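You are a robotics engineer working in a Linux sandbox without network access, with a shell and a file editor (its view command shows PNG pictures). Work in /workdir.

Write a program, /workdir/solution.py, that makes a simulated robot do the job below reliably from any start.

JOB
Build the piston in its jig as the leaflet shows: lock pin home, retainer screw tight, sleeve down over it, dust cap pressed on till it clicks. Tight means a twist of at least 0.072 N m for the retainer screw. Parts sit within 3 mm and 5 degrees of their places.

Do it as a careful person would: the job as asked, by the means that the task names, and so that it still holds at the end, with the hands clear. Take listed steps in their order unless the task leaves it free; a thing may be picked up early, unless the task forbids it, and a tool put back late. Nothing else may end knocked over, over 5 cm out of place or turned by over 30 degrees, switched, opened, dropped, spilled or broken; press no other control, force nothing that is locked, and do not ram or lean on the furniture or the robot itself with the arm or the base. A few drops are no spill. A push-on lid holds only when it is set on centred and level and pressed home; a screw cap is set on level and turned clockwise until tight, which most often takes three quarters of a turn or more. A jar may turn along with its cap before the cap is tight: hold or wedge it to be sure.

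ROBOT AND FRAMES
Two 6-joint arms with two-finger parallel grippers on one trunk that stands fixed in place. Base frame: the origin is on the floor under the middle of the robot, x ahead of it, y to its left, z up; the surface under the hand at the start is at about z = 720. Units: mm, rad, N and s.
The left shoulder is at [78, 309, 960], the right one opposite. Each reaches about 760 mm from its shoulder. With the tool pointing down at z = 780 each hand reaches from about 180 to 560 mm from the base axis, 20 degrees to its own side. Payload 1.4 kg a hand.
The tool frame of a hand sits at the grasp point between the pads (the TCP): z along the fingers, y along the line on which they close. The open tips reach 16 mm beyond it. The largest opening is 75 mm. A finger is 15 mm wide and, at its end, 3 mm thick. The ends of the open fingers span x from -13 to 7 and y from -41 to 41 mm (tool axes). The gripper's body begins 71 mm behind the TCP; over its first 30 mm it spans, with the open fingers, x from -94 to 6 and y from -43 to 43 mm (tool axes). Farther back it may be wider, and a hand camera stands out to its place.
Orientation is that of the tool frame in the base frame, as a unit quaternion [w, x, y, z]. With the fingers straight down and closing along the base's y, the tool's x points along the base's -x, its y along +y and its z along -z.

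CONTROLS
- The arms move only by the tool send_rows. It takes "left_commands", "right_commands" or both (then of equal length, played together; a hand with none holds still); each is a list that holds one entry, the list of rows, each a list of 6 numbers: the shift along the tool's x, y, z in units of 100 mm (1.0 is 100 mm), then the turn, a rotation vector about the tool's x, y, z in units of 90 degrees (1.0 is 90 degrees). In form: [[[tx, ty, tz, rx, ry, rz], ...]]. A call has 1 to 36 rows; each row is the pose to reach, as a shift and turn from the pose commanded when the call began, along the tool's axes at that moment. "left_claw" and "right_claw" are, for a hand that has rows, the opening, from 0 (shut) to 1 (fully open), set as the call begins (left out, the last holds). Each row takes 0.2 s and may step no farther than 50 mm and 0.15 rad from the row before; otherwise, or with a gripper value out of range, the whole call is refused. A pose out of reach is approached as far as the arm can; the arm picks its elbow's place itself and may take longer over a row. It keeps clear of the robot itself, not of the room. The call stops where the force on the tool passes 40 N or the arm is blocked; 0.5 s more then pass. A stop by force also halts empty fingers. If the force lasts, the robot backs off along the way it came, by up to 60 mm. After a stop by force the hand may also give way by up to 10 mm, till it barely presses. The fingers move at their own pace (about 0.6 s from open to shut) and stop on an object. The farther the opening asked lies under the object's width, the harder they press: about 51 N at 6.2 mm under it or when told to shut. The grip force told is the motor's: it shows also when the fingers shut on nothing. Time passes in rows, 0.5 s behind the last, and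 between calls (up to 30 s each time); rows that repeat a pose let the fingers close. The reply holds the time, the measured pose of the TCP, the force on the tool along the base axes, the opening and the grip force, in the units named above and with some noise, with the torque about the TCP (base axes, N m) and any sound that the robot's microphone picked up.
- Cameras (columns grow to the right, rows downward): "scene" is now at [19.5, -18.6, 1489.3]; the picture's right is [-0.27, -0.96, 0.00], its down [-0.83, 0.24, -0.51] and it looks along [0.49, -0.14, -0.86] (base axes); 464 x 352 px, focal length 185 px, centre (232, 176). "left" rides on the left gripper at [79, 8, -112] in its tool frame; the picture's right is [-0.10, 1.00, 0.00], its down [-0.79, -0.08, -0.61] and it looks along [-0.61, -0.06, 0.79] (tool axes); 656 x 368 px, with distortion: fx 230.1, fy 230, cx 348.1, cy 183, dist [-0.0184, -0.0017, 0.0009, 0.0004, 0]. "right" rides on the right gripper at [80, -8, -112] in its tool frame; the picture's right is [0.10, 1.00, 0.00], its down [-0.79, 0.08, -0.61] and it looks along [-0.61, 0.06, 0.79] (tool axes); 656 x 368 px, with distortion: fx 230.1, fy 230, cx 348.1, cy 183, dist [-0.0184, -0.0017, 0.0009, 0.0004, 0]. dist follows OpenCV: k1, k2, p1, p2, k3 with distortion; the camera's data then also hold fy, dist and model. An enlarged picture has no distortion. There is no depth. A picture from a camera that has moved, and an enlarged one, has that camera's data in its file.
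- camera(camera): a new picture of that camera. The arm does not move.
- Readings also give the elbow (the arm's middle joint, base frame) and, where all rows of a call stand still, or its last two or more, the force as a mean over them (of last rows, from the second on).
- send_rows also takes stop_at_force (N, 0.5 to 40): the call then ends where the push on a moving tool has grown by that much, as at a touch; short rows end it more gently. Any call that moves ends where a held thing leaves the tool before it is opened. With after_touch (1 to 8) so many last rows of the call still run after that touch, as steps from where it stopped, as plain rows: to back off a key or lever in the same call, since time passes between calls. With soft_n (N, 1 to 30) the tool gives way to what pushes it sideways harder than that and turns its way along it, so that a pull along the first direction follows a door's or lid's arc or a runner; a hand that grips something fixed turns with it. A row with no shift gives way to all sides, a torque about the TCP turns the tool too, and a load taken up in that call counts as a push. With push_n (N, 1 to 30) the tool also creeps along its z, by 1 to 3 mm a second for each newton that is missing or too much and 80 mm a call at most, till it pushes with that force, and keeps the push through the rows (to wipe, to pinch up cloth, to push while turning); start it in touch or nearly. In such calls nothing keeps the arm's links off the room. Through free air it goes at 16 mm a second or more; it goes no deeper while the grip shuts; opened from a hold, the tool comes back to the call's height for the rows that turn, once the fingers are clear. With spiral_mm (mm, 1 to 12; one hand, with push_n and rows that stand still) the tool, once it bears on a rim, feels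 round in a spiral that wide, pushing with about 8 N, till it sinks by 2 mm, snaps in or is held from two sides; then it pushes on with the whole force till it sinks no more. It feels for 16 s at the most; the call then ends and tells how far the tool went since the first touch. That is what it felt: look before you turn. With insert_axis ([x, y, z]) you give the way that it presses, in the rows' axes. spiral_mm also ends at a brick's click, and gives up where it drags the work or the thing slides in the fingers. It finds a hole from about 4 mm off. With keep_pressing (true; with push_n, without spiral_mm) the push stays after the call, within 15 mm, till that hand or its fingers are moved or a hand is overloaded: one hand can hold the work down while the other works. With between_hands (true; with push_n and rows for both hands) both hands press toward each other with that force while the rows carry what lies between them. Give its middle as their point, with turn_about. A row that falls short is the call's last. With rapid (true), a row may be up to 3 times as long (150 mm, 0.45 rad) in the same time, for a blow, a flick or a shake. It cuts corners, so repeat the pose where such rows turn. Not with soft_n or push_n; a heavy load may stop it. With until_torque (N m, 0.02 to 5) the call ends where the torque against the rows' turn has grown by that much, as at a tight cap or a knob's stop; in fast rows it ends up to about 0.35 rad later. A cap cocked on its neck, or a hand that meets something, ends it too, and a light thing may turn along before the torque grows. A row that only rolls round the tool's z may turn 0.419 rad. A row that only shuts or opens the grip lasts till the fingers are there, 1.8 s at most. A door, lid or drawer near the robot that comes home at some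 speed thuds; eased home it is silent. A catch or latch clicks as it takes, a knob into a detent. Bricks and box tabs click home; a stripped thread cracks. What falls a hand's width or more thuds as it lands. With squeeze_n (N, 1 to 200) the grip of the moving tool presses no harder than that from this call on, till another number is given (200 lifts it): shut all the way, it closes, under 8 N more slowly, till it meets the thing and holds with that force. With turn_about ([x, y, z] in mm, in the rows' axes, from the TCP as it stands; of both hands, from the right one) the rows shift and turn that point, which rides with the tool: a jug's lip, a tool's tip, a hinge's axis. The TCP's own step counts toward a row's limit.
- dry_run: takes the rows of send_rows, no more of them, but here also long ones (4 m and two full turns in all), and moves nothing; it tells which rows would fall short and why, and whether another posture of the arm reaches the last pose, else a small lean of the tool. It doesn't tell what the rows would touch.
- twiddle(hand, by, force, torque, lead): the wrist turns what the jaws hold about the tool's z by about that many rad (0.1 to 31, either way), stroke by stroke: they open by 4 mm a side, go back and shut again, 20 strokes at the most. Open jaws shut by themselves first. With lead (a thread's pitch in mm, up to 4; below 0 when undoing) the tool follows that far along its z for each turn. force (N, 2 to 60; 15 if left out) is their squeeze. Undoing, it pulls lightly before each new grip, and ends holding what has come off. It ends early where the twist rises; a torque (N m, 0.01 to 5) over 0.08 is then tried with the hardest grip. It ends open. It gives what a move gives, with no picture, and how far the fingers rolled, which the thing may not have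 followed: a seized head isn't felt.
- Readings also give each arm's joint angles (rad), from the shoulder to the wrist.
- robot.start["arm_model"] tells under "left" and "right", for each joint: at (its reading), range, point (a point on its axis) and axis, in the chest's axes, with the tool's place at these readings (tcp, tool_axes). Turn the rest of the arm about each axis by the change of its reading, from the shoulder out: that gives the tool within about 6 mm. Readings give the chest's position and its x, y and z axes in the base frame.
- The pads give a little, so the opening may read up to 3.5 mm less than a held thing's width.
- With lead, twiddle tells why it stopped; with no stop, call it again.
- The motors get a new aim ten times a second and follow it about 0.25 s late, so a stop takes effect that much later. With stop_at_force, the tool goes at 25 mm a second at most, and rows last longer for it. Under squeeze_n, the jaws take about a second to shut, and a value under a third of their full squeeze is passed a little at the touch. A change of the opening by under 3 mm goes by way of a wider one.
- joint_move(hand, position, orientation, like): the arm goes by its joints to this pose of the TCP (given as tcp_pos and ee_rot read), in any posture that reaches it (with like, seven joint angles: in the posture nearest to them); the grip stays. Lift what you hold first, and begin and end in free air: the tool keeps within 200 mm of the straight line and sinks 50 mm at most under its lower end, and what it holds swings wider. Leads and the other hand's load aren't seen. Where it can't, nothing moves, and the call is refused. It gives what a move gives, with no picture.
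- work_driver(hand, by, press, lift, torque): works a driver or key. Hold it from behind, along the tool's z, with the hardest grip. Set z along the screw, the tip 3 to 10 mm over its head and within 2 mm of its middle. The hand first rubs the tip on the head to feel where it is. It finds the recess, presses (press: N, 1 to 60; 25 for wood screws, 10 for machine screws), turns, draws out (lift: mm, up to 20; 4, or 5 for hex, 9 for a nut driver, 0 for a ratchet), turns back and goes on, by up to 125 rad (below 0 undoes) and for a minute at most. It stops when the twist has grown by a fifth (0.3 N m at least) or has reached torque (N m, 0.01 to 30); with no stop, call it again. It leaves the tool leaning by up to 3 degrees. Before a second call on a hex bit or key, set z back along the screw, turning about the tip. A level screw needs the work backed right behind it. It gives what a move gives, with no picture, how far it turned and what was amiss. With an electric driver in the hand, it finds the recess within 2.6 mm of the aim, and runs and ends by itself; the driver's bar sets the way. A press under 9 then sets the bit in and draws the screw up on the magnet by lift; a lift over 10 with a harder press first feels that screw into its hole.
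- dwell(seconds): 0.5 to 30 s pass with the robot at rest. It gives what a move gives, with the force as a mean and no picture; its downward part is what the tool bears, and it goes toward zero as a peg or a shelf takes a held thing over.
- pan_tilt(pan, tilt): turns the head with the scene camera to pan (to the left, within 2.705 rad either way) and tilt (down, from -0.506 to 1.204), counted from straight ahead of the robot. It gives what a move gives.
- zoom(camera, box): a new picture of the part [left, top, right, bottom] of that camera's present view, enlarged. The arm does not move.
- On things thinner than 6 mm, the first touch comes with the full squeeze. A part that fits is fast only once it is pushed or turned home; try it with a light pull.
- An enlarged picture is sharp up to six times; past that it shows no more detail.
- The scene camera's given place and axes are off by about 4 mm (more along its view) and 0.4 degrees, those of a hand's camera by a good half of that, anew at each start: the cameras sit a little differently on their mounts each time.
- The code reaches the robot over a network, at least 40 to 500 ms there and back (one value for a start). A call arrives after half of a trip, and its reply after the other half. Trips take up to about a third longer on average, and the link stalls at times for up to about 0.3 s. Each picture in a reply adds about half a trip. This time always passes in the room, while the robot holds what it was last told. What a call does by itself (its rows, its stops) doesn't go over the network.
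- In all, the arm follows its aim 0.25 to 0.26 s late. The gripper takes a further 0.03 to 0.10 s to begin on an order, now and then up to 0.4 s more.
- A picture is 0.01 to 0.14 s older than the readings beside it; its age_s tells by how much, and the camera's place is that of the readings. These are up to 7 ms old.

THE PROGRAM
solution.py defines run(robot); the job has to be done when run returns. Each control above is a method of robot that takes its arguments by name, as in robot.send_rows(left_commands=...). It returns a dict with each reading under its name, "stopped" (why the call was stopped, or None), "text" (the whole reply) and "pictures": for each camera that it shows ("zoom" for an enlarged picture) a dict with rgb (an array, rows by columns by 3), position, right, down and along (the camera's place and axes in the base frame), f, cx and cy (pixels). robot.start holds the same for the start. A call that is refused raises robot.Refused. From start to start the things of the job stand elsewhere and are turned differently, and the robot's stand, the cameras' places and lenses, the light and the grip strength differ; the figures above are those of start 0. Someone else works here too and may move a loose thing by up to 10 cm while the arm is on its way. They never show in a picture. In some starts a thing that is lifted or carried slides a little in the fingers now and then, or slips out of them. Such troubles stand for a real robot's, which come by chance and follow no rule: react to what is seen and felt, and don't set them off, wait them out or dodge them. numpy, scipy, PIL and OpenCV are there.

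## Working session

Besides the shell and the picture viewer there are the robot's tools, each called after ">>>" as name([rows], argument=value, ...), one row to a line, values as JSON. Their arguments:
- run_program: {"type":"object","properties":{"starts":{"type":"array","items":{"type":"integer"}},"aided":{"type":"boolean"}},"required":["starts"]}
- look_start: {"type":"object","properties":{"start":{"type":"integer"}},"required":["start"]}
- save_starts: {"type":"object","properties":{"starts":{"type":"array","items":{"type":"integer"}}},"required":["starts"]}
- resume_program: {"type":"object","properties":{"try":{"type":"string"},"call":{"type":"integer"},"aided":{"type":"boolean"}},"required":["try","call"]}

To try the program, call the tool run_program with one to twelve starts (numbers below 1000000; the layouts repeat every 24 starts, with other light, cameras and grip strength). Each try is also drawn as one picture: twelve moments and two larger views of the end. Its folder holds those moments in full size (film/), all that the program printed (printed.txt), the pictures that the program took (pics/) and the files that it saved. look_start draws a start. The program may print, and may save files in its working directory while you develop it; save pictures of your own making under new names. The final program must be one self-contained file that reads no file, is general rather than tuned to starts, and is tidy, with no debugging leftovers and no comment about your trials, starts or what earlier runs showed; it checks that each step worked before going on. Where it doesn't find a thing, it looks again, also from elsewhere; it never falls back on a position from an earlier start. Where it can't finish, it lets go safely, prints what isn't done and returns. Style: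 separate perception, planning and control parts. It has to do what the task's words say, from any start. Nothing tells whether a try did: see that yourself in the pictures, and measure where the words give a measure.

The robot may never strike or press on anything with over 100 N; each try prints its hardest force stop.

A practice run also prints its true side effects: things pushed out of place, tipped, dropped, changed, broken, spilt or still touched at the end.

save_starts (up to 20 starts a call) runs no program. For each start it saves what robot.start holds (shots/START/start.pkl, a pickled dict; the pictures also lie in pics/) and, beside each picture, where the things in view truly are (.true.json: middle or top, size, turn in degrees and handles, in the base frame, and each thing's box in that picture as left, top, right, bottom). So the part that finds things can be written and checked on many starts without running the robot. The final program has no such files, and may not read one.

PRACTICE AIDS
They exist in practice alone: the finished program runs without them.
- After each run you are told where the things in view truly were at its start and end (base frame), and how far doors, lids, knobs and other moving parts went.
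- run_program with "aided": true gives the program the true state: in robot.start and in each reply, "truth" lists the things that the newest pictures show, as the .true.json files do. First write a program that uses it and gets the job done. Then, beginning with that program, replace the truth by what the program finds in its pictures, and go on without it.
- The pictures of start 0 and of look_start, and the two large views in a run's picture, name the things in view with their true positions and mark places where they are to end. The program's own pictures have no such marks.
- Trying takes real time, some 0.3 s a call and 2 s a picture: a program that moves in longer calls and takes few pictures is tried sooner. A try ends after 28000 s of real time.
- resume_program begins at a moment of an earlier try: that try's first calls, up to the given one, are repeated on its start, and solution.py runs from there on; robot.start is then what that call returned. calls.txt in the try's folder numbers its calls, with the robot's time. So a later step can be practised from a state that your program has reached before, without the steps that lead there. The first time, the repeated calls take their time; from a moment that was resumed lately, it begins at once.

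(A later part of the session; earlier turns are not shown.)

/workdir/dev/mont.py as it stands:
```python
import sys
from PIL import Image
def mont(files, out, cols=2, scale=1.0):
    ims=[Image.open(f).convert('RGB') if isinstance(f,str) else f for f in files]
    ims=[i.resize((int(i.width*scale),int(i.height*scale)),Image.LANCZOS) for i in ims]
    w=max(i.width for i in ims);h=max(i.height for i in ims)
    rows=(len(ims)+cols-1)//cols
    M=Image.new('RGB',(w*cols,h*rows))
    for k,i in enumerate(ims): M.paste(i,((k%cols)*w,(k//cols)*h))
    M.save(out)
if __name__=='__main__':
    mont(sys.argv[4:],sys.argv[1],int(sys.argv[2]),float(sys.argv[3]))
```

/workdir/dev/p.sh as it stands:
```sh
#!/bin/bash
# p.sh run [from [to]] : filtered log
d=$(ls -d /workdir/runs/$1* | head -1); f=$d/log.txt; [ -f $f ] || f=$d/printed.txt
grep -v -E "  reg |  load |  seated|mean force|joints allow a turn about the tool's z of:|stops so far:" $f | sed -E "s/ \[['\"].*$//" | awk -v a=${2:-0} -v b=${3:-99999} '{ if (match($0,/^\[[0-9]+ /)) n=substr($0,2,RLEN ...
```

```bash
cd /workdir; W=175 X="line_up|lean|line [lr]" dev/p.sh 032_start16 | cut -c1-150 | head -150
```

```text
[12 6s] survey {'jig': [510.0, -152.0, 759.0], 'stand': [594.0, -401.0, 755.0], 'driver': [592.0, -400.0, 842.0], 'board': [335.0, -305.0, 726.0], 'fo
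== checkpoint woken call 48 t 176 cpu 34
[48 176s] choose rod right hold 0 LAY cost 8.5 spare 17 skew 0 tilt 15 slope 0 | tilt 15 slope 0
[50 185s] examine rod right  0.4 at [597.67 -88.06 741.38] [-0.89 -0.44  0.1 ] moved [ 7.89 10.24  5.61] turn [-76.13 -43.79  16.92] dz 1.3 scores [0.
[50 185s] choose rod left hold 3 LAY cost 8.8 spare 18 skew 0 tilt 48 slope 5 | tilt -42 slope 15
[53 206s] examine rod left  0.4 at [585.79 -96.52 741.38] [-0.88 -0.44  0.21] moved [-11.87  -8.46   0.  ] turn [-2.83  5.15  0.29] dz -2.5 scores [0.
[53 206s] choose rod left hold 3 LAY cost 9.1 spare 18 skew 0 tilt 49 slope 11 | tilt -42 slope 15
[55 218s] examine rod left  0.43 at [586.04 -96.36 741.38] [-0.87 -0.44  0.23] moved [0.24 0.17 0.  ] turn [-3.15  0.33  1.28] dz -0.4 scores [0.43 0.
[58 226s] refine rod score 0.44 seen 0.96 moved [-1.35 -0.94  0.  ] turn [-0.41  0.66  0.07] dz -0.3
[60 232s] advance (-0.3,) off [ 2.43  2.17 -0.11] rot [-0.16  0.08  0.43]
[65 243s] advance (-3,) off [1.82 0.07 1.86] rot [-0.78  0.03 -0.42]
[66 246s] advance (-0.3,) off [ 1.64 -0.32  1.51] rot [-0.78  0.03 -0.47]
[67 248s] advance (-0.3,) off [ 1.53 -0.1   0.94] rot [-0.74  0.08 -0.44]
[68 250s] jaws l 0 -> 6.5
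[76 275s] jaws l 25.1 -> 25.0
[77 280s] choose rod right hold 0 seat cost 4.4 spare 17 skew 0 tilt -14 slope 9 | tilt 64 slope 0
[80 292s] examine rod right  0.56 at [298.63 141.79 735.82] [ 0.82 -0.5   0.26] moved [-1.37  1.79  0.  ] turn [-5.46  2.95 -3.11] dz -0.7 scores [0.5
[80 292s] choose rod right hold 0 seat cost 4.3 spare 17 skew 0 tilt -22 slope 13 | tilt 56 slope 0
[82 297s] examine rod right  0.56 at [299.36 142.69 735.82] [ 0.84 -0.5   0.22] moved [0.72 0.9  0.  ] turn [1.33 2.08 0.4 ] dz 4.2 scores [0.56]
[85 304s] refine rod score 0.60 seen 1.00 moved [-1.19  0.45  0.  ] turn [0.08 0.08 0.53] dz -0.6
[87 310s] advance (-0.3,) off [1.49 1.07 1.37] rot [ 0.29 -0.28 -0.09]
[88 312s] jaws r 0 -> 45.7
[96 335s] measure rod tip [-13.16   1.63  66.75] axis [2.34 1.36] spin 2.2
[102 349s] measure rod tip [-0.22 -0.88 68.01] axis [-1.43 -0.25] spin -1.8
[111 366s] measure rod tip [ 1.95 -0.23 69.43] axis [-0.67 -0.16] spin 0.1
[112 372s] advance (1.0,) off [-0.27 -0.47 -0.01] rot [-0.06  0.19  0.09]
[119 387s] feed None left -0.6
[124 388s] measure rod tip [0.84 0.33 7.17] axis [ 0.13 -0.33] spin 0.0
[126 396s] jaws r 57.1 -> 56.9
[131 399s] inspect rod score 0.38 edges 0.51 worst 0.46 col 0.92 [-0.07 -0.29  0.08 -0.56 -0.3  -0.  ] misfit [0.08 0.3  0.64]
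== checkpoint rod call 131 t 399 cpu 85
== real 393
[131 399s] choose pin left hold 0 seat cost 4.5 spare 18 skew 0 tilt 30 slope 0 | tilt 37 slope 10
[133 413s] jaws l 75.0 -> 74.9
[135 419s] examine pin left  0.44 at [551.77 230.78 729.49] [ 0.29 -0.95 -0.1 ] moved [0.36 3.29 0.  ] turn [-0.01 -0.   -1.44] dz -0.4 scores [0.44 0
[138 426s] refine pin score 0.43 seen 1.00 moved [-0.43  0.54  0.  ] turn [ 0.08  0.06 -0.35] dz 0.5
[140 431s] jaws l 0 -> 20.6
[149 459s] measure pin tip [  1.91   0.01 -72.28] axis [ 0.01 -0.02] spin -9.6
[155 468s] measure pin tip [  0.16  -5.   -62.32] axis [-0.12 -0.52] spin -10.0
[156 476s] advance (1.0,) off [-1.38  2.28 -0.14] rot [-0.08 -0.07  0.42]
[161 487s] feed None left -1.1
[166 488s] measure pin tip [ -0.06   0.47 -21.26] axis [0.17 0.54] spin -9.9
[168 497s] jaws l 32.5 -> 32.5
[173 500s] inspect pin score 0.40 edges 0.47 worst 0.43 col 0.90 [  1.05  -0.43 -21.32   0.1   -0.08  -9.98] misfit [21.32  1.14  0.12]
[173 500s] push left cost 5.2 z [ 0.87 -0.25 -0.43] y [0.5  0.43 0.75] lever [1.12]
[175 511s] jaws l 0 -> 0.2
[194 567s] feed None left 2.2
[201 578s] inspect pin score 0.41 edges 0.52 worst 0.51 col 0.89 [ 0.36 -0.52  0.11  2.93  0.37 -9.98] misfit [-0.11  0.63  2.95]
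== checkpoint pin call 201 t 578 cpu 110
== real 578
[201 578s] choose seal right hold 0 seat cost 2.0 spare 17 skew 0 tilt 15 slope 0 | tilt 14 slope 0
[203 594s] jaws r 75.0 -> 74.8
[205 599s] examine seal right  0.78 at [ 342.97 -283.39  745.41] [ 0. -0.  1.] moved [-1.74 -0.53  0.  ] turn [0.2  0.09 0.  ] dz -1.4 scores [0.78]
[208 605s] refine seal score 0.79 seen 1.00 moved [ 0.29 -1.51  0.  ] turn [ 0.04 -0.2  -0.  ] dz -1.9
[210 611s] jaws r 0 -> 48.1
[219 635s] measure seal tip [ 6.56 -1.19 21.11] axis [-1.84 -0.42] spin 0.2
[228 654s] measure seal tip [ 1.99 -1.56  9.54] axis [-0.41 -0.14] spin 0.1
[233 661s] measure seal tip [1.31 0.37 9.45] axis [-0.24 -0.24] spin 0.2
[234 668s] advance (1.0,) off [-0.71 -0.33  0.94] rot [-0.01  0.64  0.05]
[235 670s] feed None left -0.7
[240 671s] measure seal tip [-0.7  -0.05  0.14] axis [-0.53 -0.12] spin 0.3
[242 679s] jaws r 58.6 -> 58.1
[247 682s] inspect seal score 0.59 edges 0.62 worst 0.55 col 0.93 [-0.71 -0.   -0.    0.28 -0.56 -0.85] misfit [-0.    0.71  0.62]
== checkpoint seal call 247 t 682 cpu 127
== real 699
[247 682s] choose retainer right hold 0 seat cost 2.7 spare 18 skew 0 tilt 9 slope 0 | tilt 10 slope 0
[249 698s] jaws r 75.0 -> 75.0
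[251 703s] examine retainer right  0.78 at [ 311.85 -358.06  744.8 ] [ 0. -0.  1.] moved [-1.29 -2.24  0.  ] turn [ 0.04 -0.04 -0.02] dz 0.9 scores [0
[254 709s] refine retainer score 0.80 seen 1.00 moved [0.45 0.69 0.  ] turn [ 0.12 -0.06  0.  ] dz -0.3
[256 715s] advance (-0.3,) off [-0.83 -0.77 -0.29] rot [ 0.19  0.25 -0.32]
[257 717s] jaws r 0 -> 42.7
[265 740s] measure retainer tip [-1.6   4.19 20.89] axis [ 0.02 -0.54] spin 70.6
[274 757s] measure retainer tip [ 1.9  -1.01  7.01] axis [-0.82  0.11] spin 69.8
[285 780s] measure retainer tip [ 1.27 -0.58  7.83] axis [-1.17  0.11] spin 70.1
[291 791s] measure retainer tip [ 1.36 -0.35  8.83] axis [-1.2  -0.14] spin 70.0
[292 797s] advance (1.0,) off [1.58 0.   4.21] rot [ 0.16 -1.1  -0.14]
[293 799s] advance (3.0,) off [2.52 0.91 3.36] rot [ 0.21 -1.3  -0.09]
[298 801s] measure retainer tip [2.67 0.27 5.59] axis [-1.21 -0.21] spin 70.0
[304 810s] measure retainer tip [ 1.33 -0.05 15.5 ] axis [-0.84  0.1 ] spin 70.0
[313 829s] measure retainer tip [1.16 0.04 7.36] axis [-0.78  0.03] spin 69.8
[314 835s] advance (1.0,) off [1.79 0.84 1.98] rot [-0.07 -0.76 -0.2 ]
[315 838s] advance (3.0,) off [2.45 1.64 0.8 ] rot [-0.03 -0.87 -0.11]
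[315 838s] feed None left 0.8
[320 839s] measure retainer tip [ 1.31 -0.94  3.11] axis [-0.57 -0.1 ] spin 69.8
[322 848s] jaws r 54.2 -> 54.0
[327 852s] inspect retainer score 0.60 edges 0.67 worst 0.57 col 0.88 [ 0.01  0.09  0.44 -0.28  0.47 69.84] misfit [0.44 0.09 0.52]
== checkpoint retainer call 327 t 852 cpu 150
== real 905
[327 852s] choose screw right hold 0 seat cost 3.0 spare 18 skew 0 tilt 20 slope 0 | tilt 19 slope 0
[329 867s] jaws r 75.0 -> 75.2
[331 871s] examine screw right  0.68 at [445.78 -38.55 727.48] [-0. -0.  1.] moved [0.34 2.24 0.  ] turn [0.14 0.01 0.36] dz 0.4 scores [0.68]
[334 877s] refine screw score 0.76 seen 1.00 moved [ 0.52 -1.57  0.  ] turn [-0.   -0.13 -0.  ] dz -0.8
[336 882s] advance (-0.3,) off [0.2  2.33 1.37] rot [ 0.21 -0.21  0.12]
[337 885s] advance (-0.3,) off [-0.03  2.27  0.98] rot [ 0.17 -0.18  0.13]
[342 897s] advance (-3,) off [-2.2  -0.71 -1.43] rot [-0.46  0.31 -0.05]
[345 904s] advance (-3,) off [2.14 2.65 6.19] rot [ 0.45 -0.51  0.11]
[346 906s] advance (-0.3,) off [-0.23  1.64  0.93] rot [0.1  0.01 0.24]
[347 908s] jaws r 0 -> 8.0
[355 926s] measure screw tip [-4.33  1.29 21.53] axis [1.61 0.55] spin -79.8
[363 940s] measure screw tip [ 0.23 -1.82 15.99] axis [0.44 0.65] spin -78.6
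[368 946s] measure screw tip [ 1.15 -1.36 15.66] axis [0.19 0.31] spin -79.7
[369 952s] advance (1.0,) off [-1.06  0.26 -1.08] rot [-0.65  0.82  0.22]
[369 952s] feed None left 0.3
[374 953s] measure screw tip [-0.67  1.05  6.19] axis [ 1.1  -2.52] spin -79.8
[376 962s] jaws r 18.8 -> 18.8
[381 965s] inspect screw score 0.56 edges 0.60 worst 0.57 col 0.98 [ -0.22  -0.02   4.88  -1.38  -0.76 -79.78] misfit [4.88 0.22 1.46]
[381 965s] choose_stroke right 15 tilt 5
[381 965s] choose_stroke right 7 tilt 5
[383 980s] jaws r 21.0 -> 20.8
[389 994s] advance (0.8,) off [0.79 1.03 2.09] rot [-0.35 -0.    0.21]
[390 996s] advance (1.5,) off [0.73 1.04 1.79] rot [-0.36  0.02  0.21]
[391 998s] jaws r 0 -> 7.7
[393 1007s] jaws r 21.0 -> 20.8
[393 1007s] stroke 15 met 0.061 Mz 0.053 tw 0.069 w 7.7 end [-0.48 -0.88  0.85] seat [-0.18 -0.15]
[402 1031s] advance (0.8,) off [1.25 0.48 1.72] rot [ 0.42  0.19 -0.38]
[403 1033s] advance (1.5,) off [1.17 0.39 1.62] rot [ 0.41  0.21 -0.38]
[404 1036s] jaws r 0 -> 7.8
[406 1044s] jaws r 21.0 -> 20.7
[406 1044s] stroke 15 met 0.043 Mz 0.043 tw 0.044 w 7.8 end [-0.29 -2.57  0.82] seat [-0.85 -0.1 ]
[412 1060s] advance (0.8,) off [ 0.81 -0.54  1.66] rot [-0.09  0.    0.29]
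[413 1062s] advance (1.5,) off [ 0.81 -0.35  1.66] rot [-0.08 -0.    0.31]
[414 1064s] jaws r 0 -> 7.7
[416 1073s] jaws r 21.0 -> 21.1
[416 1073s] stroke 15 met 0.056 Mz 0.032 tw 0.080 w 7.7 end [-0.2  -1.8   1.32] seat [-0.7   0.32]
[421 1086s] advance (0.8,) off [ 0.1  -0.99  2.06] rot [ 0.14  0.38 -0.04]
[422 1088s] advance (1.5,) off [ 0.41 -1.42  2.06] rot [ 0.12  0.32 -0.08]
[423 1090s] jaws r 0 -> 7.7
[425 1099s] jaws r 21.0 -> 20.6
[425 1099s] stroke 15 met 0.076 Mz 0.051 tw 0.100 w 7.7 end [-0.99 -1.4   1.05] seat [-0.8   0.37]
[430 1112s] advance (0.8,) off [-0.05 -0.94  1.8 ] rot [-0.07  0.16  0.71]
[431 1114s] advance (1.5,) off [ 0.13 -1.16  1.71] rot [-0.06  0.15  0.7 ]
[432 1117s] jaws r 0 -> 7.5
[434 1125s] jaws r 21.0 -> 20.7
[434 1125s] stroke 15 met 0.098 Mz 0.112 tw 0.085 w 7.5 end [-1.15 -0.96  1.14] seat [-1.04  0.55]
[439 1138s] advance (0.8,) off [ 0.65 -1.    1.92] rot [-0.09  0.24  0.66]
[440 1140s] advance (1.5,) off [ 0.74 -1.38  1.83] rot [-0.1   0.25  0.6 ]
[441 1143s] jaws r 0 -> 8.1
[443 1151s] jaws r 21.0 -> 20.8
[443 1151s] stroke 15 met 0.042 Mz 0.012 tw 0.071 w 8.1 end [-0.76 -0.88  1.23] seat [-0.91  0.95]
[447 1161s] advance (0.8,) off [-0.51 -0.41  1.86] rot [0.14 0.37 0.36]
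[448 1164s] advance (1.5,) off [-0.37 -0.87  1.7 ] rot [0.05 0.35 0.34]
[449 1166s] jaws r 0 -> 7.9
[451 1175s] jaws r 21.0 -> 21.0
[451 1175s] stroke 15 met 0.076 Mz 0.062 tw 0.089 w 7.9 end [-0.39 -1.33  1.38] seat [-0.74  1.62]
[456 1187s] advance (0.8,) off [ 0.66 -0.81  1.69] rot [0.33 0.01 0.71]
[457 1190s] advance (1.5,) off [ 0.66 -0.81  1.71] rot [0.32 0.05 0.72]
[458 1192s] jaws r 0 -> 7.8
[460 1200s] jaws r 21.0 -> 21.0
[460 1200s] stroke 15 met 0.12 Mz 0.122 tw 0.118 w 7.8 end [-0.4  -0.7   0.97] seat [0.2  1.39]
[466 1215s] advance (0.8,) off [ 0.29 -0.5   1.18] rot [-0.32  0.07  0.4 ]
```

```bash
cd /workdir; W=175 dev/p.sh 032_start14 296 345; ls runs/032_start14 runs/032_start14/film | head -40
```

```text
[298 636s] inspect retainer score 0.58 edges 0.69 worst 0.54 col 0.84 [ 0.07  0.42  0.41 -0.05  0.26  9.96] misfit [0.41 0.43 0.26]
== checkpoint retainer call 298 t 636 cpu 131
== real 713
[298 636s] choose screw right hold 0 seat cost 3.3 spare 18 skew 0 tilt 30 slope 0 | tilt 30 slope 0
[300 647s] jaws r 75.0 -> 74.7
[302 649s] examine screw right  0.72 at [ 623.73 -184.64  727.46] [-0.  0.  1.] moved [-1.54  3.47  0.  ] turn [-0.18 -0.09 -0.93] dz 0.9 scores [0.72]
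[303 652s] line r off [0.74 1.93 0.48] rot [ 0.15 -0.34  0.31]
[304 654s] line r off [0.25 1.1  2.17] rot [ 0.09 -0.08  0.24]
[305 654s] refine screw score 0.90 seen 1.00 moved [-0.06 -3.11  0.  ] turn [ 0.08 -0.21  0.  ] dz -0.5
[306 656s] line r off [1.98 1.14 3.  ] rot [-0.03 -0.28  0.24]
[307 658s] advance (-0.3,) off [0.65 2.15 1.02] rot [-0.09  0.02  0.36]
[308 660s] advance (-0.3,) off [0.19 2.82 0.48] rot [-0.09  0.08  0.41]
[309 661s] line r off [-1.61  0.34 -5.19] rot [-0.12  0.55  0.08]
[310 663s] line r off [-0.08  1.61  1.49] rot [-0.01 -0.05  0.2 ]
[311 665s] line_up True lead 1 miss [ 0.18 -0.72 -0.69  0.19  0.11  0.01]
[312 667s] advance (-3,) off [0.7  1.26 2.62] rot [-0.26 -0.41  0.06]
[313 669s] advance (-0.3,) off [-0.3   1.35 -0.04] rot [-0.3  -0.15  0.08]
[314 671s] jaws r 0 -> 0.1
[316 675s] jaws r 26.8 -> 26.9
[317 677s] line r off [1.46 0.39 1.43] rot [ 0.04 -0.32  0.03]
screw: the fingers did not shut on the screw as they should
[324 682s] likely screw [[684.0, -187.0, 724.0], [673.0, -184.0, 735.0], [582.0, -135.0, 735.0], [445.0, -407.0, 728.0], [589.0, -141.0, 724.0]]
[325 690s] jaws r 75.0 -> 74.6
[327 698s] examine screw right {'fallen': True} 0.66 at [ 683.16 -186.51  725.67] [ 0.86 -0.14  0.5 ] moved [-0.4   0.54  2.1 ] turn [ -9.59 -18.87  -9.84] dz 3.4 scores [0.35
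[327 698s] choose screw right hold 1 LAY cost 12.1 spare 18 skew 0 tilt 44 slope 1 | tilt 25 slope 0
[329 710s] examine screw right  0.44 at [ 680.04 -187.37  725.67] [0.87 0.01 0.49] moved [-3.12 -0.86  0.  ] turn [0.   0.05 9.41] dz -2.0 scores [0.44 0.37]
[329 710s] choose screw right hold 1 LAY cost 11.5 spare 18 skew 0 tilt 49 slope 1 | tilt 30 slope 0
[331 716s] examine screw right  0.46 at [ 679.82 -187.64  725.67] [ 0.87 -0.01  0.49] moved [-0.22 -0.27  0.  ] turn [ 0.01  0.09 -1.07] dz 0.3 scores [0.46 0.35]
[332 718s] line r off [-0.24  0.11  1.7 ] rot [ 0.29 -0.24 -0.34]
[333 720s] line r off [-3.1  -1.72 -3.97] rot [-0.12  0.72 -0.16]
[334 720s] refine screw score 0.50 seen 1.00 moved [-0.29  0.53  0.  ] turn [ 0.08  0.05 -0.14] dz 1.3
[335 723s] line r off [-0.7  -1.01 -0.11] rot [ 0.37  0.47 -0.43]
[336 725s] jaws r 0 -> 7.7
[337 727s] line r off [ 0.01 -0.29 -1.96] rot [-0.01  0.12 -0.05]
[341 741s] line r off [3.44 4.   3.38] rot [ 1.29 -0.74 -0.08]
[343 745s] jaws r 26.8 -> 26.9
[344 748s] line r off [-1.15 -0.41  0.26] rot [ 0.13 -0.27  0.12]
[344 748s] choose screw left hold 1 seat cost 6.9 spare 18 skew 0 tilt -30 slope 0 | tilt 50 slope 0
runs/032_start14:
calls.txt
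ck_cap.pkl
ck_pin.pkl
ck_retainer.pkl
ck_rod.pkl
ck_screw.pkl
ck_seal.pkl
ck_sleeve.pkl
ck_woken.pkl
film
film.png
lag.txt
log.txt
pics
printed.txt
solution.py
v

runs/032_start14/film:
00_0s.png
01_53s.png
02_99s.png
03_164s.png
04_246s.png
05_350s.png
06_561s.png
07_774s.png
08_1008s.png
09_1180s.png
10_1386s.png
11_1590s.png
```

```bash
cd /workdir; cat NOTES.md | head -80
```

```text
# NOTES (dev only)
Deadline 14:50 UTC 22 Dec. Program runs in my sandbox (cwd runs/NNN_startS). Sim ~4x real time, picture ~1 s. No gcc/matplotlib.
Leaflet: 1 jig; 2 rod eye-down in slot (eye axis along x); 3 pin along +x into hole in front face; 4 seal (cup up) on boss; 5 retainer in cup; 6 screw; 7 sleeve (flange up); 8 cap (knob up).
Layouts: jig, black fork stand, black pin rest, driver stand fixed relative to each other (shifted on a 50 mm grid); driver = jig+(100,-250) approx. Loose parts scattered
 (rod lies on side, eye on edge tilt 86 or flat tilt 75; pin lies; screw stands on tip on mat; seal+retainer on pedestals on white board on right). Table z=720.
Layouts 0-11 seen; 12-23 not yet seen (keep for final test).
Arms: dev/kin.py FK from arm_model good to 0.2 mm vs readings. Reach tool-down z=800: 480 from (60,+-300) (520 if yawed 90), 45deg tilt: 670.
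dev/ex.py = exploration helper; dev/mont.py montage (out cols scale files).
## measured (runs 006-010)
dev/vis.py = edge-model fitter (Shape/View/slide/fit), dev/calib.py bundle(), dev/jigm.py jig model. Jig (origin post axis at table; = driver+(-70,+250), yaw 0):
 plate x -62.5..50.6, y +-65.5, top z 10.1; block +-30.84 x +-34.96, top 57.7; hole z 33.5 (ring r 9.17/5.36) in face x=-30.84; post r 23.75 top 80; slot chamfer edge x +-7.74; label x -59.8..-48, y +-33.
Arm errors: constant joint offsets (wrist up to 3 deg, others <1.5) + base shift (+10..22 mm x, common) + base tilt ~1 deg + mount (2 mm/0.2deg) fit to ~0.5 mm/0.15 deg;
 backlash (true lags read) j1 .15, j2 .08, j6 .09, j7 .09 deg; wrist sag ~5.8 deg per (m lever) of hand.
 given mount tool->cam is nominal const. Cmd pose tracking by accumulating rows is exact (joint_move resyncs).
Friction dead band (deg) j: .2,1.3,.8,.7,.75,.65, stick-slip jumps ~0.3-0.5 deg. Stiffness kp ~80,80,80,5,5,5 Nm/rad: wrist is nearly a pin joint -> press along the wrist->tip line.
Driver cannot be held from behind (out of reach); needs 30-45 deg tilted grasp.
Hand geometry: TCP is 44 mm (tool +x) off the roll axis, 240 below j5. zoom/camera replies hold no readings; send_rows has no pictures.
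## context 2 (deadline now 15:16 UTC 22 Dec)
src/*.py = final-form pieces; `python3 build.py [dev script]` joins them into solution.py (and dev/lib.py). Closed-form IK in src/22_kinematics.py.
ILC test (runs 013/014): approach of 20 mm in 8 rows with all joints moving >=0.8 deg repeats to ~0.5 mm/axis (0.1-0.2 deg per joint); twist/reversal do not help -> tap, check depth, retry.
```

```bash
cd /workdir; grep -n "fallen" runs/032_start14/log.txt runs/032_start15/log.txt | cut -c1-330; cat dev/t37.py; cat dev/vw.py; ls runs/032_start14/v | grep -E "c32[0-9]|c33"
```

```text
runs/032_start14/log.txt:239:[327 698s] examine screw right {'fallen': True} 0.66 at [ 683.16 -186.51  725.67] [ 0.86 -0.14  0.5 ] moved [-0.4   0.54  2.1 ] turn [ -9.59 -18.87  -9.84] dz 3.4 scores [0.35 0.56 0.32 0.54]
runs/032_start15/log.txt:310:[405 827s] examine screw right {'fallen': True} 0.52 at [ 487.22 -477.91  723.62] [-0.36 -0.92  0.17] moved [ 1.55 -3.2  -0.01] turn [-0.06  0.02 10.57] dz 1.4 scores [0.3  0.52 0.26 0.5 ]
runs/032_start15/log.txt:344:[454 927s] examine screw right {'fallen': True} 0.47 at [ 515.94 -414.07  723.62] [-0.22 -0.96  0.18] moved [ 1.32 -2.51 -0.01] turn [-0.08  0.03  4.28] dz 0.0 scores [0.31 0.47 0.29 0.47]
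import sys,re,glob,numpy as np
for d in sorted(sum([glob.glob('/workdir/runs/%s*'%a) for a in sys.argv[1:]],[])):
    import os
    f=d+'/log.txt' if os.path.exists(d+'/log.txt') else d+'/printed.txt'
    out=[];cur=None
    for l in open(f):
        m=re.search(r'\] refine (\w+)',l)
        if m: cur=[m.group(1),[]]; continue
        if cur:
            m=re.search(r'(line \w|advance .*) off \[(.*?)\]',l)
            if m: cur[1].append((l.split()[2][0],np.array(m.group(2).split(),float)))
            if re.search(r'jaws \w 0 ',l) or re.match(r'\w+: ',l):
                k,v=cur[1][-1]; v=v+[0,0,1]*(np.array(k=='l'))
                out.append('%s:%d %s'%(cur[0][:3],len(cur[1]),v.round(1).tolist())); cur=None
    print(d[-7:],' '.join(out))
"""python3 vw.py rundir pattern... [-c cols] [-s scale] [-n no overlay]  -> /tmp/a.png"""
from dv import *
import sys,lib
Shape.tubes=[]; Shape.shells=[]
def unpl(p,memo):
    k=p[0]
    if k=='shape': return KINDS[p[1]].shape
    if k=='dict': return {a:unpl(b,memo) for a,b in p[1].items()}
    if k in('list','tuple'): return (list if k=='list' else tuple)(unpl(v,memo) for v in p[1])
    if k=='ref': return memo[p[1]]
    if k=='proxy': return None
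    if k=='view': return View(*p[1:])
    if k=='obj':
        o=memo[p[2]]=object.__new__(getattr(lib,p[1])); vars(o).update(unpl(p[3],memo)); return o
    return p[1]
def loadv(f):
    d=pickle.load(open(f,'rb')); v=View(d['rgb'],d['f'],d['c'],d['pose']); v.screens=unpl(d['screens'],{}); return v,unpl(d['things'],{})
def loadck(f): return unpl(pickle.load(open(f,'rb'))[1],{})
def files(run,pats): return [f for p in pats for f in sorted(glob.glob(f'/workdir/runs/{run}/v/{p}*'))]
if __name__=='__main__':
    a=sys.argv[1:]; o={'-c':2,'-s':1.}
    for k in o:
        if k in a: i=a.index(k); o[k]=type(o[k])(a[i+1]); del a[i:i+2]
    no='-n' in a; crop='-k' in a; a=[x for x in a if x not in('-n','-k')]; ims=[]
    for f in files(a[0],a[1:]):
        v,th=loadv(f); print(f.split('/')[-1],end=' ')
        if crop:
            ims.append(draw(v,th,o['-s'],True) if not no else draw(v,th,o['-s'],True))
        else: ims.append(draw(v,[] if no else th,o['-s'],False))
    if crop: sheet(ims,cols=o['-c'],size=1300//o['-c'])
    else: mont(ims,'/tmp/a.png',o['-c'])
103_c324_likely_screw.pkl
104_c327_st_screw_r.pkl
105_c329_ex_screw_r.pkl
106_c331_ex_screw_r.pkl
107_c334_rf_screw_r.pkl
108_c338_grip_screw_r.pkl
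```

```bash
cd /workdir; cat src/30_vision.py
```

```text
# ======================================================================================================
# Perception
# ======================================================================================================

# colour: typical RGB, spread of the hue, spread of the brightness (both on a log scale)
COLOURS = {
    "mat": ((51, 83, 63), 0.09, 0.8),
    "orange": ((135, 72, 40), 0.2, 0.6),
    "blue": ((52, 60, 78), 0.12, 0.7),
    "red": ((145, 25, 30), 0.3, 0.7),
    "brown": ((72, 48, 30), 0.15, 0.6),
    "yellow": ((165, 125, 12), 0.3, 0.7),
    "white": ((165, 163, 160), 0.1, 0.3),
    "grey": ((120, 121, 121), 0.1, 0.45),
    "dark": ((44, 46, 46), 0.1, 0.5),
}
WAYS = 12
CHANNEL = {name: WAYS + i for i, name in enumerate([*COLOURS, "metal"])}


def log_colour(rgb):
    level = np.log(np.asarray(rgb, np.float32) + 25)
    brightness = level.mean(-1, keepdims=True)
    return brightness, level - brightness


def likeness(rgb, colour):
    """How much each pixel looks like that colour, from 0 to 1."""
    if colour == "metal":
        return 1 - likeness(rgb, "mat") - np.minimum(likeness(rgb, "red"), 1 - likeness(rgb, "mat"))
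    typical, hue_spread, spread = COLOURS[colour]
    (brightness, hue), (level, shade) = log_colour(rgb), log_colour(typical)
    return np.exp(-0.5 * (((hue - shade) ** 2).sum(-1) / hue_spread ** 2 + ((brightness - level)[..., 0] / spread) ** 2))


class View:
    """An undistorted picture and the pose of its camera (x right, y down, z ahead).

    screens are the things that may stand in the way, and dull marks the pixels that are of no interest to a search.
    """

    def __init__(self, rgb, focal, centre, pose):
        self.rgb, self.focal, self.centre, self.pose = rgb, focal, np.array(centre) - 0.5, pose
        self.size = np.array(rgb.shape[1::-1])
        brightness, hue = log_colour(cv2.GaussianBlur(rgb.astype(np.float32), (0, 0), 0.9))
        self.image = np.ascontiguousarray(brightness + 2 * hue)
        self.screens, self.dull = [], np.zeros(rgb.shape[:2], np.uint8)
        self.maps = {}

    @property
    def eye(self):
        return self.pose[:3, 3]

    def pixels(self, local):
        return self.centre + self.focal * local[..., :2] / np.maximum(local[..., 2:], 1)

    def project(self, points):
        return self.pixels((points - self.eye) @ self.pose[:3, :3])

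    def inside(self, uv, border=2):
        return ((uv > border) & (uv < self.size - 1 - border)).all(-1)

    def depth(self, points):
        return (points - self.eye) @ self.pose[:3, 2]

    def ray(self, uv):
        flat = (np.asarray(uv, float) - self.centre) / self.focal
        return unit(flat @ self.pose[:3, :2].T + self.pose[:3, 2])

    def at_height(self, uv, z):
        ray = self.ray(uv)
        return self.eye + ray * (z - self.eye[2]) / np.minimum(ray[..., 2:], -0.02)

    def around(self, point, radius):
        """The part of the picture that shows a ball; None if it is out of sight."""
        uv, half = self.project(point), radius * self.focal / max(self.depth(point), radius)
        low, high = np.maximum(uv - half, 0).astype(int), np.minimum(uv + half, self.size).astype(int)
        if self.depth(point) < 30 or (high - low).min() < 16:
            return None
        window = np.s_[low[1]:high[1], low[0]:high[0]]
        part = View(self.rgb[window], self.focal, self.centre + 0.5 - low, self.pose)
        part.dull = self.dull[window]
        part.screens = [(shape, T) for shape, T in self.screens if part.silhouette([(shape, T)], 4).any()]
        return part

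    def screened(self, points, but=None):
        hidden = np.zeros(len(points), bool)
        for shape, T in self.screens:
            if shape is not but:
                back = inv(T)
                hidden |= shape.hides(place(back, self.eye), place(back, points))
        return hidden

    def silhouette(self, things, scale=1):
        mask = np.zeros(np.round(self.size[::-1] / scale).astype(int), np.uint8)
        for shape, T in things:
            for hull in shape.hulls:
                corners = place(T, hull.corners)
                if self.depth(corners).min() > 5:
                    outline = np.clip(self.project(corners) / scale, -9999, 9999).round().astype(np.int32)
                    cv2.fillConvexPoly(mask, cv2.convexHull(outline), 1)
        return mask

    def outline(self, shape, T):
        """The edge points of a shape that face the camera: point, pixel, normal, weight, and whether in sight."""
        M = inv(self.pose) @ T
        eye = inv(M)[:3, 3]
        rows = shape.edges(eye)
        local = place(M, rows[:, :3])
        uv = self.pixels(local)
        run = self.pixels(local + 0.1 * rows[:, 3:6] @ M[:3, :3].T) - uv
        keep = (rows[:, 6] > 0) & (local[:, 2] > 20) & (norm(run, axis=1) * local[:, 2] / self.focal > 0.02)
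        keep &= ~shape.hides(eye, rows[:, :3])
        points, uv = rows[keep, :3], uv[keep]
        in_sight = self.inside(uv) & ~self.screened(place(T, points), shape)
        return points, uv, unit(run[keep, ::-1]) * [-1, 1], rows[keep, 6], in_sight

    def spots(self, shape, T):
        """The pixels and colours of the coloured surfaces that are in sight."""
        points = place(T, shape.spots)
        uv = self.project(points)
        keep = ~shape.hides(place(inv(T), self.eye), shape.spots) & self.inside(uv) & ~self.screened(points, shape)
        return uv[keep], np.array(shape.spot_colours, str)[keep]

    def ribs(self, shape, T):
        """How clearly a thread, given by its radius and six heights a turn, shows in its place: 0 to about 0.4."""
        radius, heights = shape.thread
        eye = place(inv(T), self.eye)
        lines = ring(radius, 0, 5, bearing(eye) + np.array([-1, 1]))
        points = (lines[:, None] + np.outer(heights, Z)).reshape(-1, 3)
        uv = self.project(place(T, points))
        in_sight = self.inside(uv) & ~self.screened(place(T, points), shape) & ~shape.hides(eye, points)
        level = cv2.remap(self.image, np.float32(uv).reshape(5, -1, 2), None, cv2.INTER_LINEAR).mean(2)
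        taper = np.hanning(21) / 10
        level, in_sight = (sliding_window_view(a.reshape(5, -1), 21, 1) for a in (level, in_sight))
        level = level - level @ taper[:, None]
        share = 2 * abs(level @ (taper * np.exp(1j * np.pi * np.arange(21) / 3))) ** 2 / (level ** 2 @ taper + 5e-5)
        return np.mean((share - 0.1) * in_sight[..., 4:-4].all(2))

    def seek(self, uv, normals, reach):
        """For each pixel: how far along its normal the likeliest edge lies, and how strong it is."""
        steps = np.arange(-np.ceil(reach) - 2, np.ceil(reach) + 2.1, 0.5)
        profile = 0
        for aside in (-1.5, 0, 1.5):
            at = (uv + aside * normals[:, ::-1] * [1, -1])[:, None] + steps[:, None] * normals[:, None]
            profile += cv2.remap(self.image, at.astype(np.float32), None, cv2.INTER_LINEAR, None, cv2.BORDER_REPLICATE)
        slope = norm(profile[:, 2:] - profile[:, :-2], axis=2) / 3
        before, middle, after, steps = slope[:, :-2], slope[:, 1:-1], slope[:, 2:], steps[2:-2]
        merit = np.sqrt(np.minimum(middle, 0.25)) * np.exp(-(steps / reach) ** 2) * (middle >= after) * (middle > before)
        best = np.arange(len(uv)), merit.argmax(1)
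        a, b, c = before[best], middle[best], after[best]
        between_steps = np.clip(0.5 * (a - c) / np.minimum(a - 2 * b + c, -1e-9), -0.5, 0.5)
        return steps[best[1]] + 0.5 * between_steps, b * (merit[best] > 0)

    def evidence(self, scale):
        """Coarse maps, one for edges of each direction and one for each colour."""
        if scale not in self.maps:
            size = tuple(np.round(self.size / scale).astype(int))
            image, rgb, dull = (cv2.resize(a, size, interpolation=cv2.INTER_AREA) for a in (self.image, self.rgb, self.dull))
            gx, gy = cv2.Sobel(image, -1, 1, 0) / 8, cv2.Sobel(image, -1, 0, 1) / 8
            xx, yy, xy = (gx * gx).sum(2), (gy * gy).sum(2), (gx * gy).sum(2)
            maps = []
            for a in np.arange(WAYS) * np.pi / WAYS:
                across = np.maximum(np.cos(a) ** 2 * xx + np.sin(a) ** 2 * yy + np.sin(2 * a) * xy, 0)
                clean = np.maximum(np.sqrt(across) - np.sqrt(np.maximum(xx + yy - across, 0)), 0)
                maps.append(cv2.dilate(np.float32(clean / (clean + 0.04)), np.ones((2, 2), np.uint8)))
            self.maps[scale] = np.float32((maps + [likeness(rgb, colour) for colour in CHANNEL]) * (1 - 0.8 * dull))
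        return self.maps[scale]


def grown(mask, pixels):
    return cv2.dilate(np.uint8(mask), np.ones((2 * pixels + 1,) * 2))


def slide(view, shape, poses, reach, level=False):
    """Slides each pose across the picture by up to reach mm to where it matches best; the best come first.

    With level, a pose keeps its height.
    """
    middle = shape.skin.mean(0)
    density = view.focal / max(np.median(view.depth(place(poses, middle))), 30)
    scale = int(np.clip(round(density * shape.gap * 0.8), 1, 8))
    span = int(np.ceil(min(reach * density / scale, 60)))
    pad = 2 * span + 1
    maps = np.pad(view.evidence(scale), ((0, 0), (pad, pad), (pad, pad)), constant_values=0.15)
    windows = sliding_window_view(maps, (pad, pad), (1, 2))
    found = []
    for T in poses:
        _, uv, normals, weights, in_sight = view.outline(shape, T)
        spots, colours = view.spots(shape, T)
        if in_sight.sum() < 10:
            continue
        unseen = weights[~in_sight].sum() / weights.sum()
        some = np.flatnonzero(in_sight)[::1 + in_sight.sum() // 160]
        channels = np.r_[np.round(bearing(normals[some]) * WAYS / np.pi) % WAYS, [CHANNEL[c] for c in colours]]
        shares = np.r_[weights[some] / weights[some].sum(), np.full(len(spots), 0.35 / max(len(spots), 1))]
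        cells = np.round((np.vstack([uv[some], spots]) + 0.5) / scale).astype(int) + span + 1
        scores = np.tensordot(shares.astype(np.float32), windows[channels.astype(int), cells[:, 1], cells[:, 0]], 1)
        centre = place(T, middle)
        pixel = view.project(centre) + (np.array(np.unravel_index(scores.argmax(), scores.shape)[::-1]) - span) * scale
        goal = view.at_height(pixel, centre[2]) if level else view.eye + view.ray(pixel) * norm(centre - view.eye)
        found.append((scores.max() * (1 - 0.4 * unseen), shift(goal - centre) @ T))
    return [T for _, T in sorted(found, key=lambda item: -item[0])]


def belief(T, shifts, turns, middle=(0, 0, 0), axes=HERE):
    """What is known of a pose, as the information on its twist, from its spreads along and about the given axes."""
    to_axes = adjoint(frame(axes[:3, :3].T @ T[:3, :3]) @ shift(-np.asarray(middle)))
    return to_axes.T @ np.diag(np.r_[shifts * np.ones(3), turns * np.ones(3)] ** -2.0) @ to_axes


NEAR, WIDE = (8, 6, 4, 3, 2.5, 2), (14, 11, 8, 6, 4, 3, 2.5, 2)


class Fit:
    """A shape drawn onto the edges of one or more views: its pose, how well it matches, and how sure that is."""

    def __init__(self, views, shape, T, prior, reaches=NEAR, anchor=None):
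        self.anchor = T if anchor is None else anchor
        self.information = np.zeros((6, 6))
        for reach in reaches:
            matches = [m for m in (self.match(view, shape, T, reach) for view in views) if m]
            for _ in range(2):
                terms = [self.normal_equations(T, reach, *m) for m in matches]
                self.information = sum((t[0] for t in terms), np.zeros((6, 6)))
                pull = sum(t[1] for t in terms) - prior @ untwist(inv(self.anchor) @ T)
                T = T @ twist(np.linalg.solve(self.information + prior, pull))
        self.pose = T
        verdicts = np.array([self.judge(view, shape, T) for view in views])
        (self.edges, self.colour, self.seen, self.extent), self.worst = verdicts.mean(0), verdicts[:, 0].min()
        self.ribs = np.mean([view.ribs(shape, T) for view in views]) if shape.thread else 0.0
        self.score = self.edges * (0.4 + 0.6 * self.colour) * (0.6 + 0.4 * self.seen) + 0.5 * self.ribs

    @staticmethod
    def match(view, shape, T, reach):
        points, uv, normals, weights, ok = view.outline(shape, T)
        if ok.sum() >= 5:
            offsets, strength = view.seek(uv[ok], normals[ok], reach)
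            weights = weights[ok] * strength / (strength + 0.04)
            return view, points[ok], uv[ok] + offsets[:, None] * normals[ok], normals[ok], weights

    @staticmethod
    def normal_equations(T, reach, view, points, pixels, normals, weights):
        M = inv(view.pose) @ T
        local = place(M, points)
        miss = ((pixels - view.pixels(local)) * normals).sum(1)
        lever = np.c_[normals, -(normals * local[:, :2]).sum(1) / local[:, 2]] * view.focal / local[:, 2:] @ M[:3, :3]
        J = np.c_[lever, np.cross(points, lever)]
        weights = 0.25 * weights / (1 + (miss / (0.35 * reach)) ** 2) ** 2
        return J.T @ (J * weights[:, None]), J.T @ (weights * miss)

    @staticmethod
    def judge(view, shape, T):
        """The shares of edges that are there, of colours that are right, and of the outline that is in sight.

        Last comes the length (mm) of the edges found, less a part of those missed; edges that show as one count once.
        """
        _, uv, normals, weights, ok = view.outline(shape, T)
        if ok.sum() < 10:
            return 0, 0, 0, 0
        uv, normals, density = uv[ok], normals[ok], view.focal / max(view.depth(T[:3, 3]), 30)
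        offsets, strength = view.seek(uv, normals, 2.5)
        found = strength / (strength + 0.02) * np.exp(-0.5 * (offsets / np.clip(0.2 * density, 0.7, 1.5)) ** 2)
        apart = uv[:, None] - uv
        crowd = np.exp(-((apart * normals[:, None]).sum(2) / 2.5) ** 2 - np.pi * (apart ** 2).sum(2) / (2 * shape.gap * density) ** 2)
        extent = 2 * shape.gap * np.sum((found - 0.3 * np.minimum(weights[ok], 1)) / crowd.sum(1))
        spots, colours = view.spots(shape, T)
        rgb = view.rgb[tuple(spots.round().astype(int).T[::-1])]
        right = [np.minimum(1, 2 * likeness(rgb[colours == c], c)).sum() for c in set(colours)]
        return np.average(found, weights=weights[ok]), (sum(right) + 0.5) / (len(spots) + 1), weights[ok].sum() / weights.sum(), extent


def best_fit(fits):
    return max(fits, key=lambda fit: fit.score, default=None)


def merits(fits):
    """For rival fits of one thing: a pose that hides most of its edges must not win by that."""
    scores, extents = np.array([(fit.score, fit.extent) for fit in fits]).T
    return scores + 0.2 * extents / max(extents.max(), 1)
```

```bash
cd /workdir; grep -l "likeliest_fall\|fallen=True" dev/t*.py; ls runs/*/v/*_st_* | wc -l; ls runs/*/v/*_st_* | sed -E 's/.*runs\/([0-9]+)_.*_st_([a-z]+)_.*/\1 \2/' | sort | uniq -c | tr '\n' ';'; du -sh runs; df -h /workdir | tail -1
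```

```text
dev/t26.py
71
      4 028 cap;      2 028 pin;      1 028 retainer;      5 028 rod;      4 028 screw;     21 028 seal;      5 028 sleeve;      5 030 screw;     10 030 sleeve;      8 031 pin;      1 031 retainer;      3 032 screw;      2 032 sleeve;11G	runs
/dev/vda        252G   13G   69G  16% /
```

```bash
cd /workdir; cat dev/t26.py; cat dev/dv.py; cat build.py
```

```text
"""offline examine on a saved view: RUN pat name ..."""
from vw import *
import sys
a=sys.argv[1:]; ims=[]
for run,pat,name in zip(a[::3],a[1::3],a[2::3]):
  for f in files(run,pat.split(',')):
    c=loadck(f'/workdir/runs/{run}/ck_woken.pkl'); v,th=loadv(f); e=c.eyes; b=c.bench; kind=KINDS[name]
    b.shapes.update({n:k.shape for n,k in KINDS.items()})
    for n in PARTS: b.poses.pop(n,None)
    for s,T in v.screens:
        for n,k in KINDS.items():
            if s is k.shape: b.poses[n]=T
    b.poses[name]=th[0][1]; e.look=lambda *a: v; e.take_in=lambda *a: None
    t0=time.time(); fit=e.examine(c.arms[1],name,fallen=True)
    print(f.split('/')[-1],fit and ('score %.2f ext %.1f acc %.2f free %.2f gaps %s'%(fit.score,fit.extent/kind.radius,accounts_for(v,kind,fit.pose,b.middle(name)),stands_free(v,kind.shape,fit.pose),np.array(b.gaps(name,fit.pose))),place(fit.pose,kind.middle),fit.pose[:3,2]),'%.1fs'%(time.time()-t0))
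    ims.append(draw(v,[(kind.shape,fit.pose if fit else th[0][1])],1.5,True,40))
sheet(ims,'/tmp/b.png',cols=5,size=260)
"""dev helpers on top of lib.py"""
from lib import *
import pickle,glob,inspect,time
from PIL import Image
from mont import mont
np.set_printoptions(precision=2,suppress=True,linewidth=190)
def campose(p): return frame(Rotation.from_matrix(np.array([p["right"],p["down"],p["along"]]).T).as_matrix(),p["position"])
def mkview(p): return View(p['rgb'],p['f'],(p['cx'],p['cy']),campose(p))
def load(f): return mkview(pickle.load(open(f,'rb')))
JIG={0:(530,-150),7:(530,-150),8:(530,-150),9:(530,-150),1:(580,-200),2:(480,-150),5:(480,-150),3:(530,50),4:(530,-100),11:(530,-100),6:(480,-100),10:(480,0)}
def jigpose(s): return shift([JIG[s][0]-10,JIG[s][1],720])
def survey(s):
    d=pickle.load(open(f'/workdir/runs/015_start{s}/survey.pkl','rb')); t=d['tiles']
    v=mkview(dict(t[0],rgb=np.vstack([np.hstack([x['rgb'] for x in t[i:i+3]]) for i in (0,3)])))
    return v,{x['name'].split()[-1]:x for x in d['truth']},d
def draw(v,things,scale=2,crop=True,pad=15):
    im=cv2.resize(v.rgb,None,fx=scale,fy=scale,interpolation=cv2.INTER_CUBIC); U=[]
    for k,(shape,T) in enumerate(things):
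        _,uv,n,W,ok=v.outline(shape,T); uv=uv[ok]; U.append(uv)
        for p in (uv+.5)*scale-.5: cv2.circle(im,(int(round(p[0])),int(round(p[1]))),1 if scale>2.5 else 0,[(255,255,0),(0,255,255),(255,0,255)][k%3],-1)
    U=np.vstack(U) if U else []
    if crop and len(U):
        lo=np.maximum((U.min(0)-pad)*scale,0).astype(int); hi=((U.max(0)+pad)*scale).astype(int); im=im[lo[1]:hi[1],lo[0]:hi[0]]
    return Image.fromarray(im)
def sheet(ims,out='/tmp/a.png',cols=5,size=300):
    mont([i.resize((max(1,int(i.width*size/max(i.size))),max(1,int(i.height*size/max(i.size)))),Image.LANCZOS) for i in ims],out,cols)
def bundle(make,free,views,Ts,priors,reaches=(6,4,3,2.5,2,2),psig=2.,par=None):
    """shape parameters shared, one pose per view (priors: information matrices)"""
    par=dict({k:p.default for k,p in inspect.signature(make).parameters.items()},**(par or {})); p0=dict(par); free=free or list(par); Ts=list(Ts); T0=list(Ts); F=len(free)
    for reach in reaches:
        sh=make(**par); H=np.eye(F)/psig**2; b=np.array([p0[f]-par[f] for f in free])/psig**2; others=[]; keep=[]
        for f in free:
            for e in (.01,-.01):
                o=make(**{**par,f:par[f]+e})
                if len(o.edges(np.ones(3)*99))==len(sh.edges(np.ones(3)*99)): break
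            others.append((o,e))
        for k,(v,T) in enumerate(zip(views,Ts)):
            T=Ts[k]=Fit([v],sh,T,priors[k],(reach,),T0[k]).pose; m=Fit.match(v,sh,T,reach)
            if not m: continue
            _,P,px,n,w=m; M=inv(v.pose)@T; eye=inv(M)[:3,3]; E=sh.edges(eye)[:,:3]
            i=np.array([np.abs(E-p).sum(1).argmin() for p in P]); L=place(M,P); r=((px-v.pixels(L))*n).sum(1)
            a=np.c_[n,-(n*L[:,:2]).sum(1)/L[:,2]]*v.focal/L[:,2:]@M[:3,:3]
            J=np.c_[np.array([((o.edges(eye)[i,:3]-P)/e*a).sum(1) for o,e in others]).T,a,np.cross(P,a)]
            w=.25*w/(1+(r/(.35*reach))**2)**2; A=J.T@(J*w[:,None]); g=J.T@(w*r); A[F:,F:]+=priors[k]; g[F:]-=priors[k]@untwist(inv(T0[k])@T)
            S=np.linalg.solve(A[F:,F:],A[F:,:F]); H+=A[:F,:F]-A[:F,F:]@S; b+=g[:F]-S.T@g[F:]; keep.append((k,S))
        x=np.linalg.solve(H,b)
        for j,f in enumerate(free): par[f]+=x[j]
        for k,S in keep: Ts[k]=Ts[k]@twist(-S@x)
    sd=np.sqrt(np.diag(np.linalg.inv(H))); sh=make(**par)
    print(make.__name__,', '.join(f"{f}={par[f]:.2f}" for f in free),'\n  sd',sd,'edges',np.array([Fit.judge(v,sh,T)[0] for v,T in zip(views,Ts)]))
    return par,Ts
def register(v,T0,reach=40):
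    sh=jig_shape(); c=T0[:3,3]
    P=slide(v,sh,shift(c)@spin(v.pose[:3,2],np.array([-4,0,4])*DEG),reach)
    if not P: return None
    f=max((Fit([v],sh,T,belief(T,15,.1),(12,10,8,6,4,3,2,2)) for T in P[:2]),key=lambda f:f.score)
    return f
"""python3 build.py [devscript]  -> solution.py (src/*.py joined; a dev script is appended if given)"""
import glob,sys
text="\n\n\n".join(open(f).read().strip("\n") for f in sorted(glob.glob('/workdir/src/*.py')))+"\n"
open('/workdir/dev/lib.py','w').write(text)
if len(sys.argv)>1 and sys.argv[1]=='lib': sys.exit()
for f in sys.argv[1:]: text+="\n\n"+open(f).read()
open('/workdir/solution.py','w').write(text)
print(len(text.splitlines()),'lines')
```

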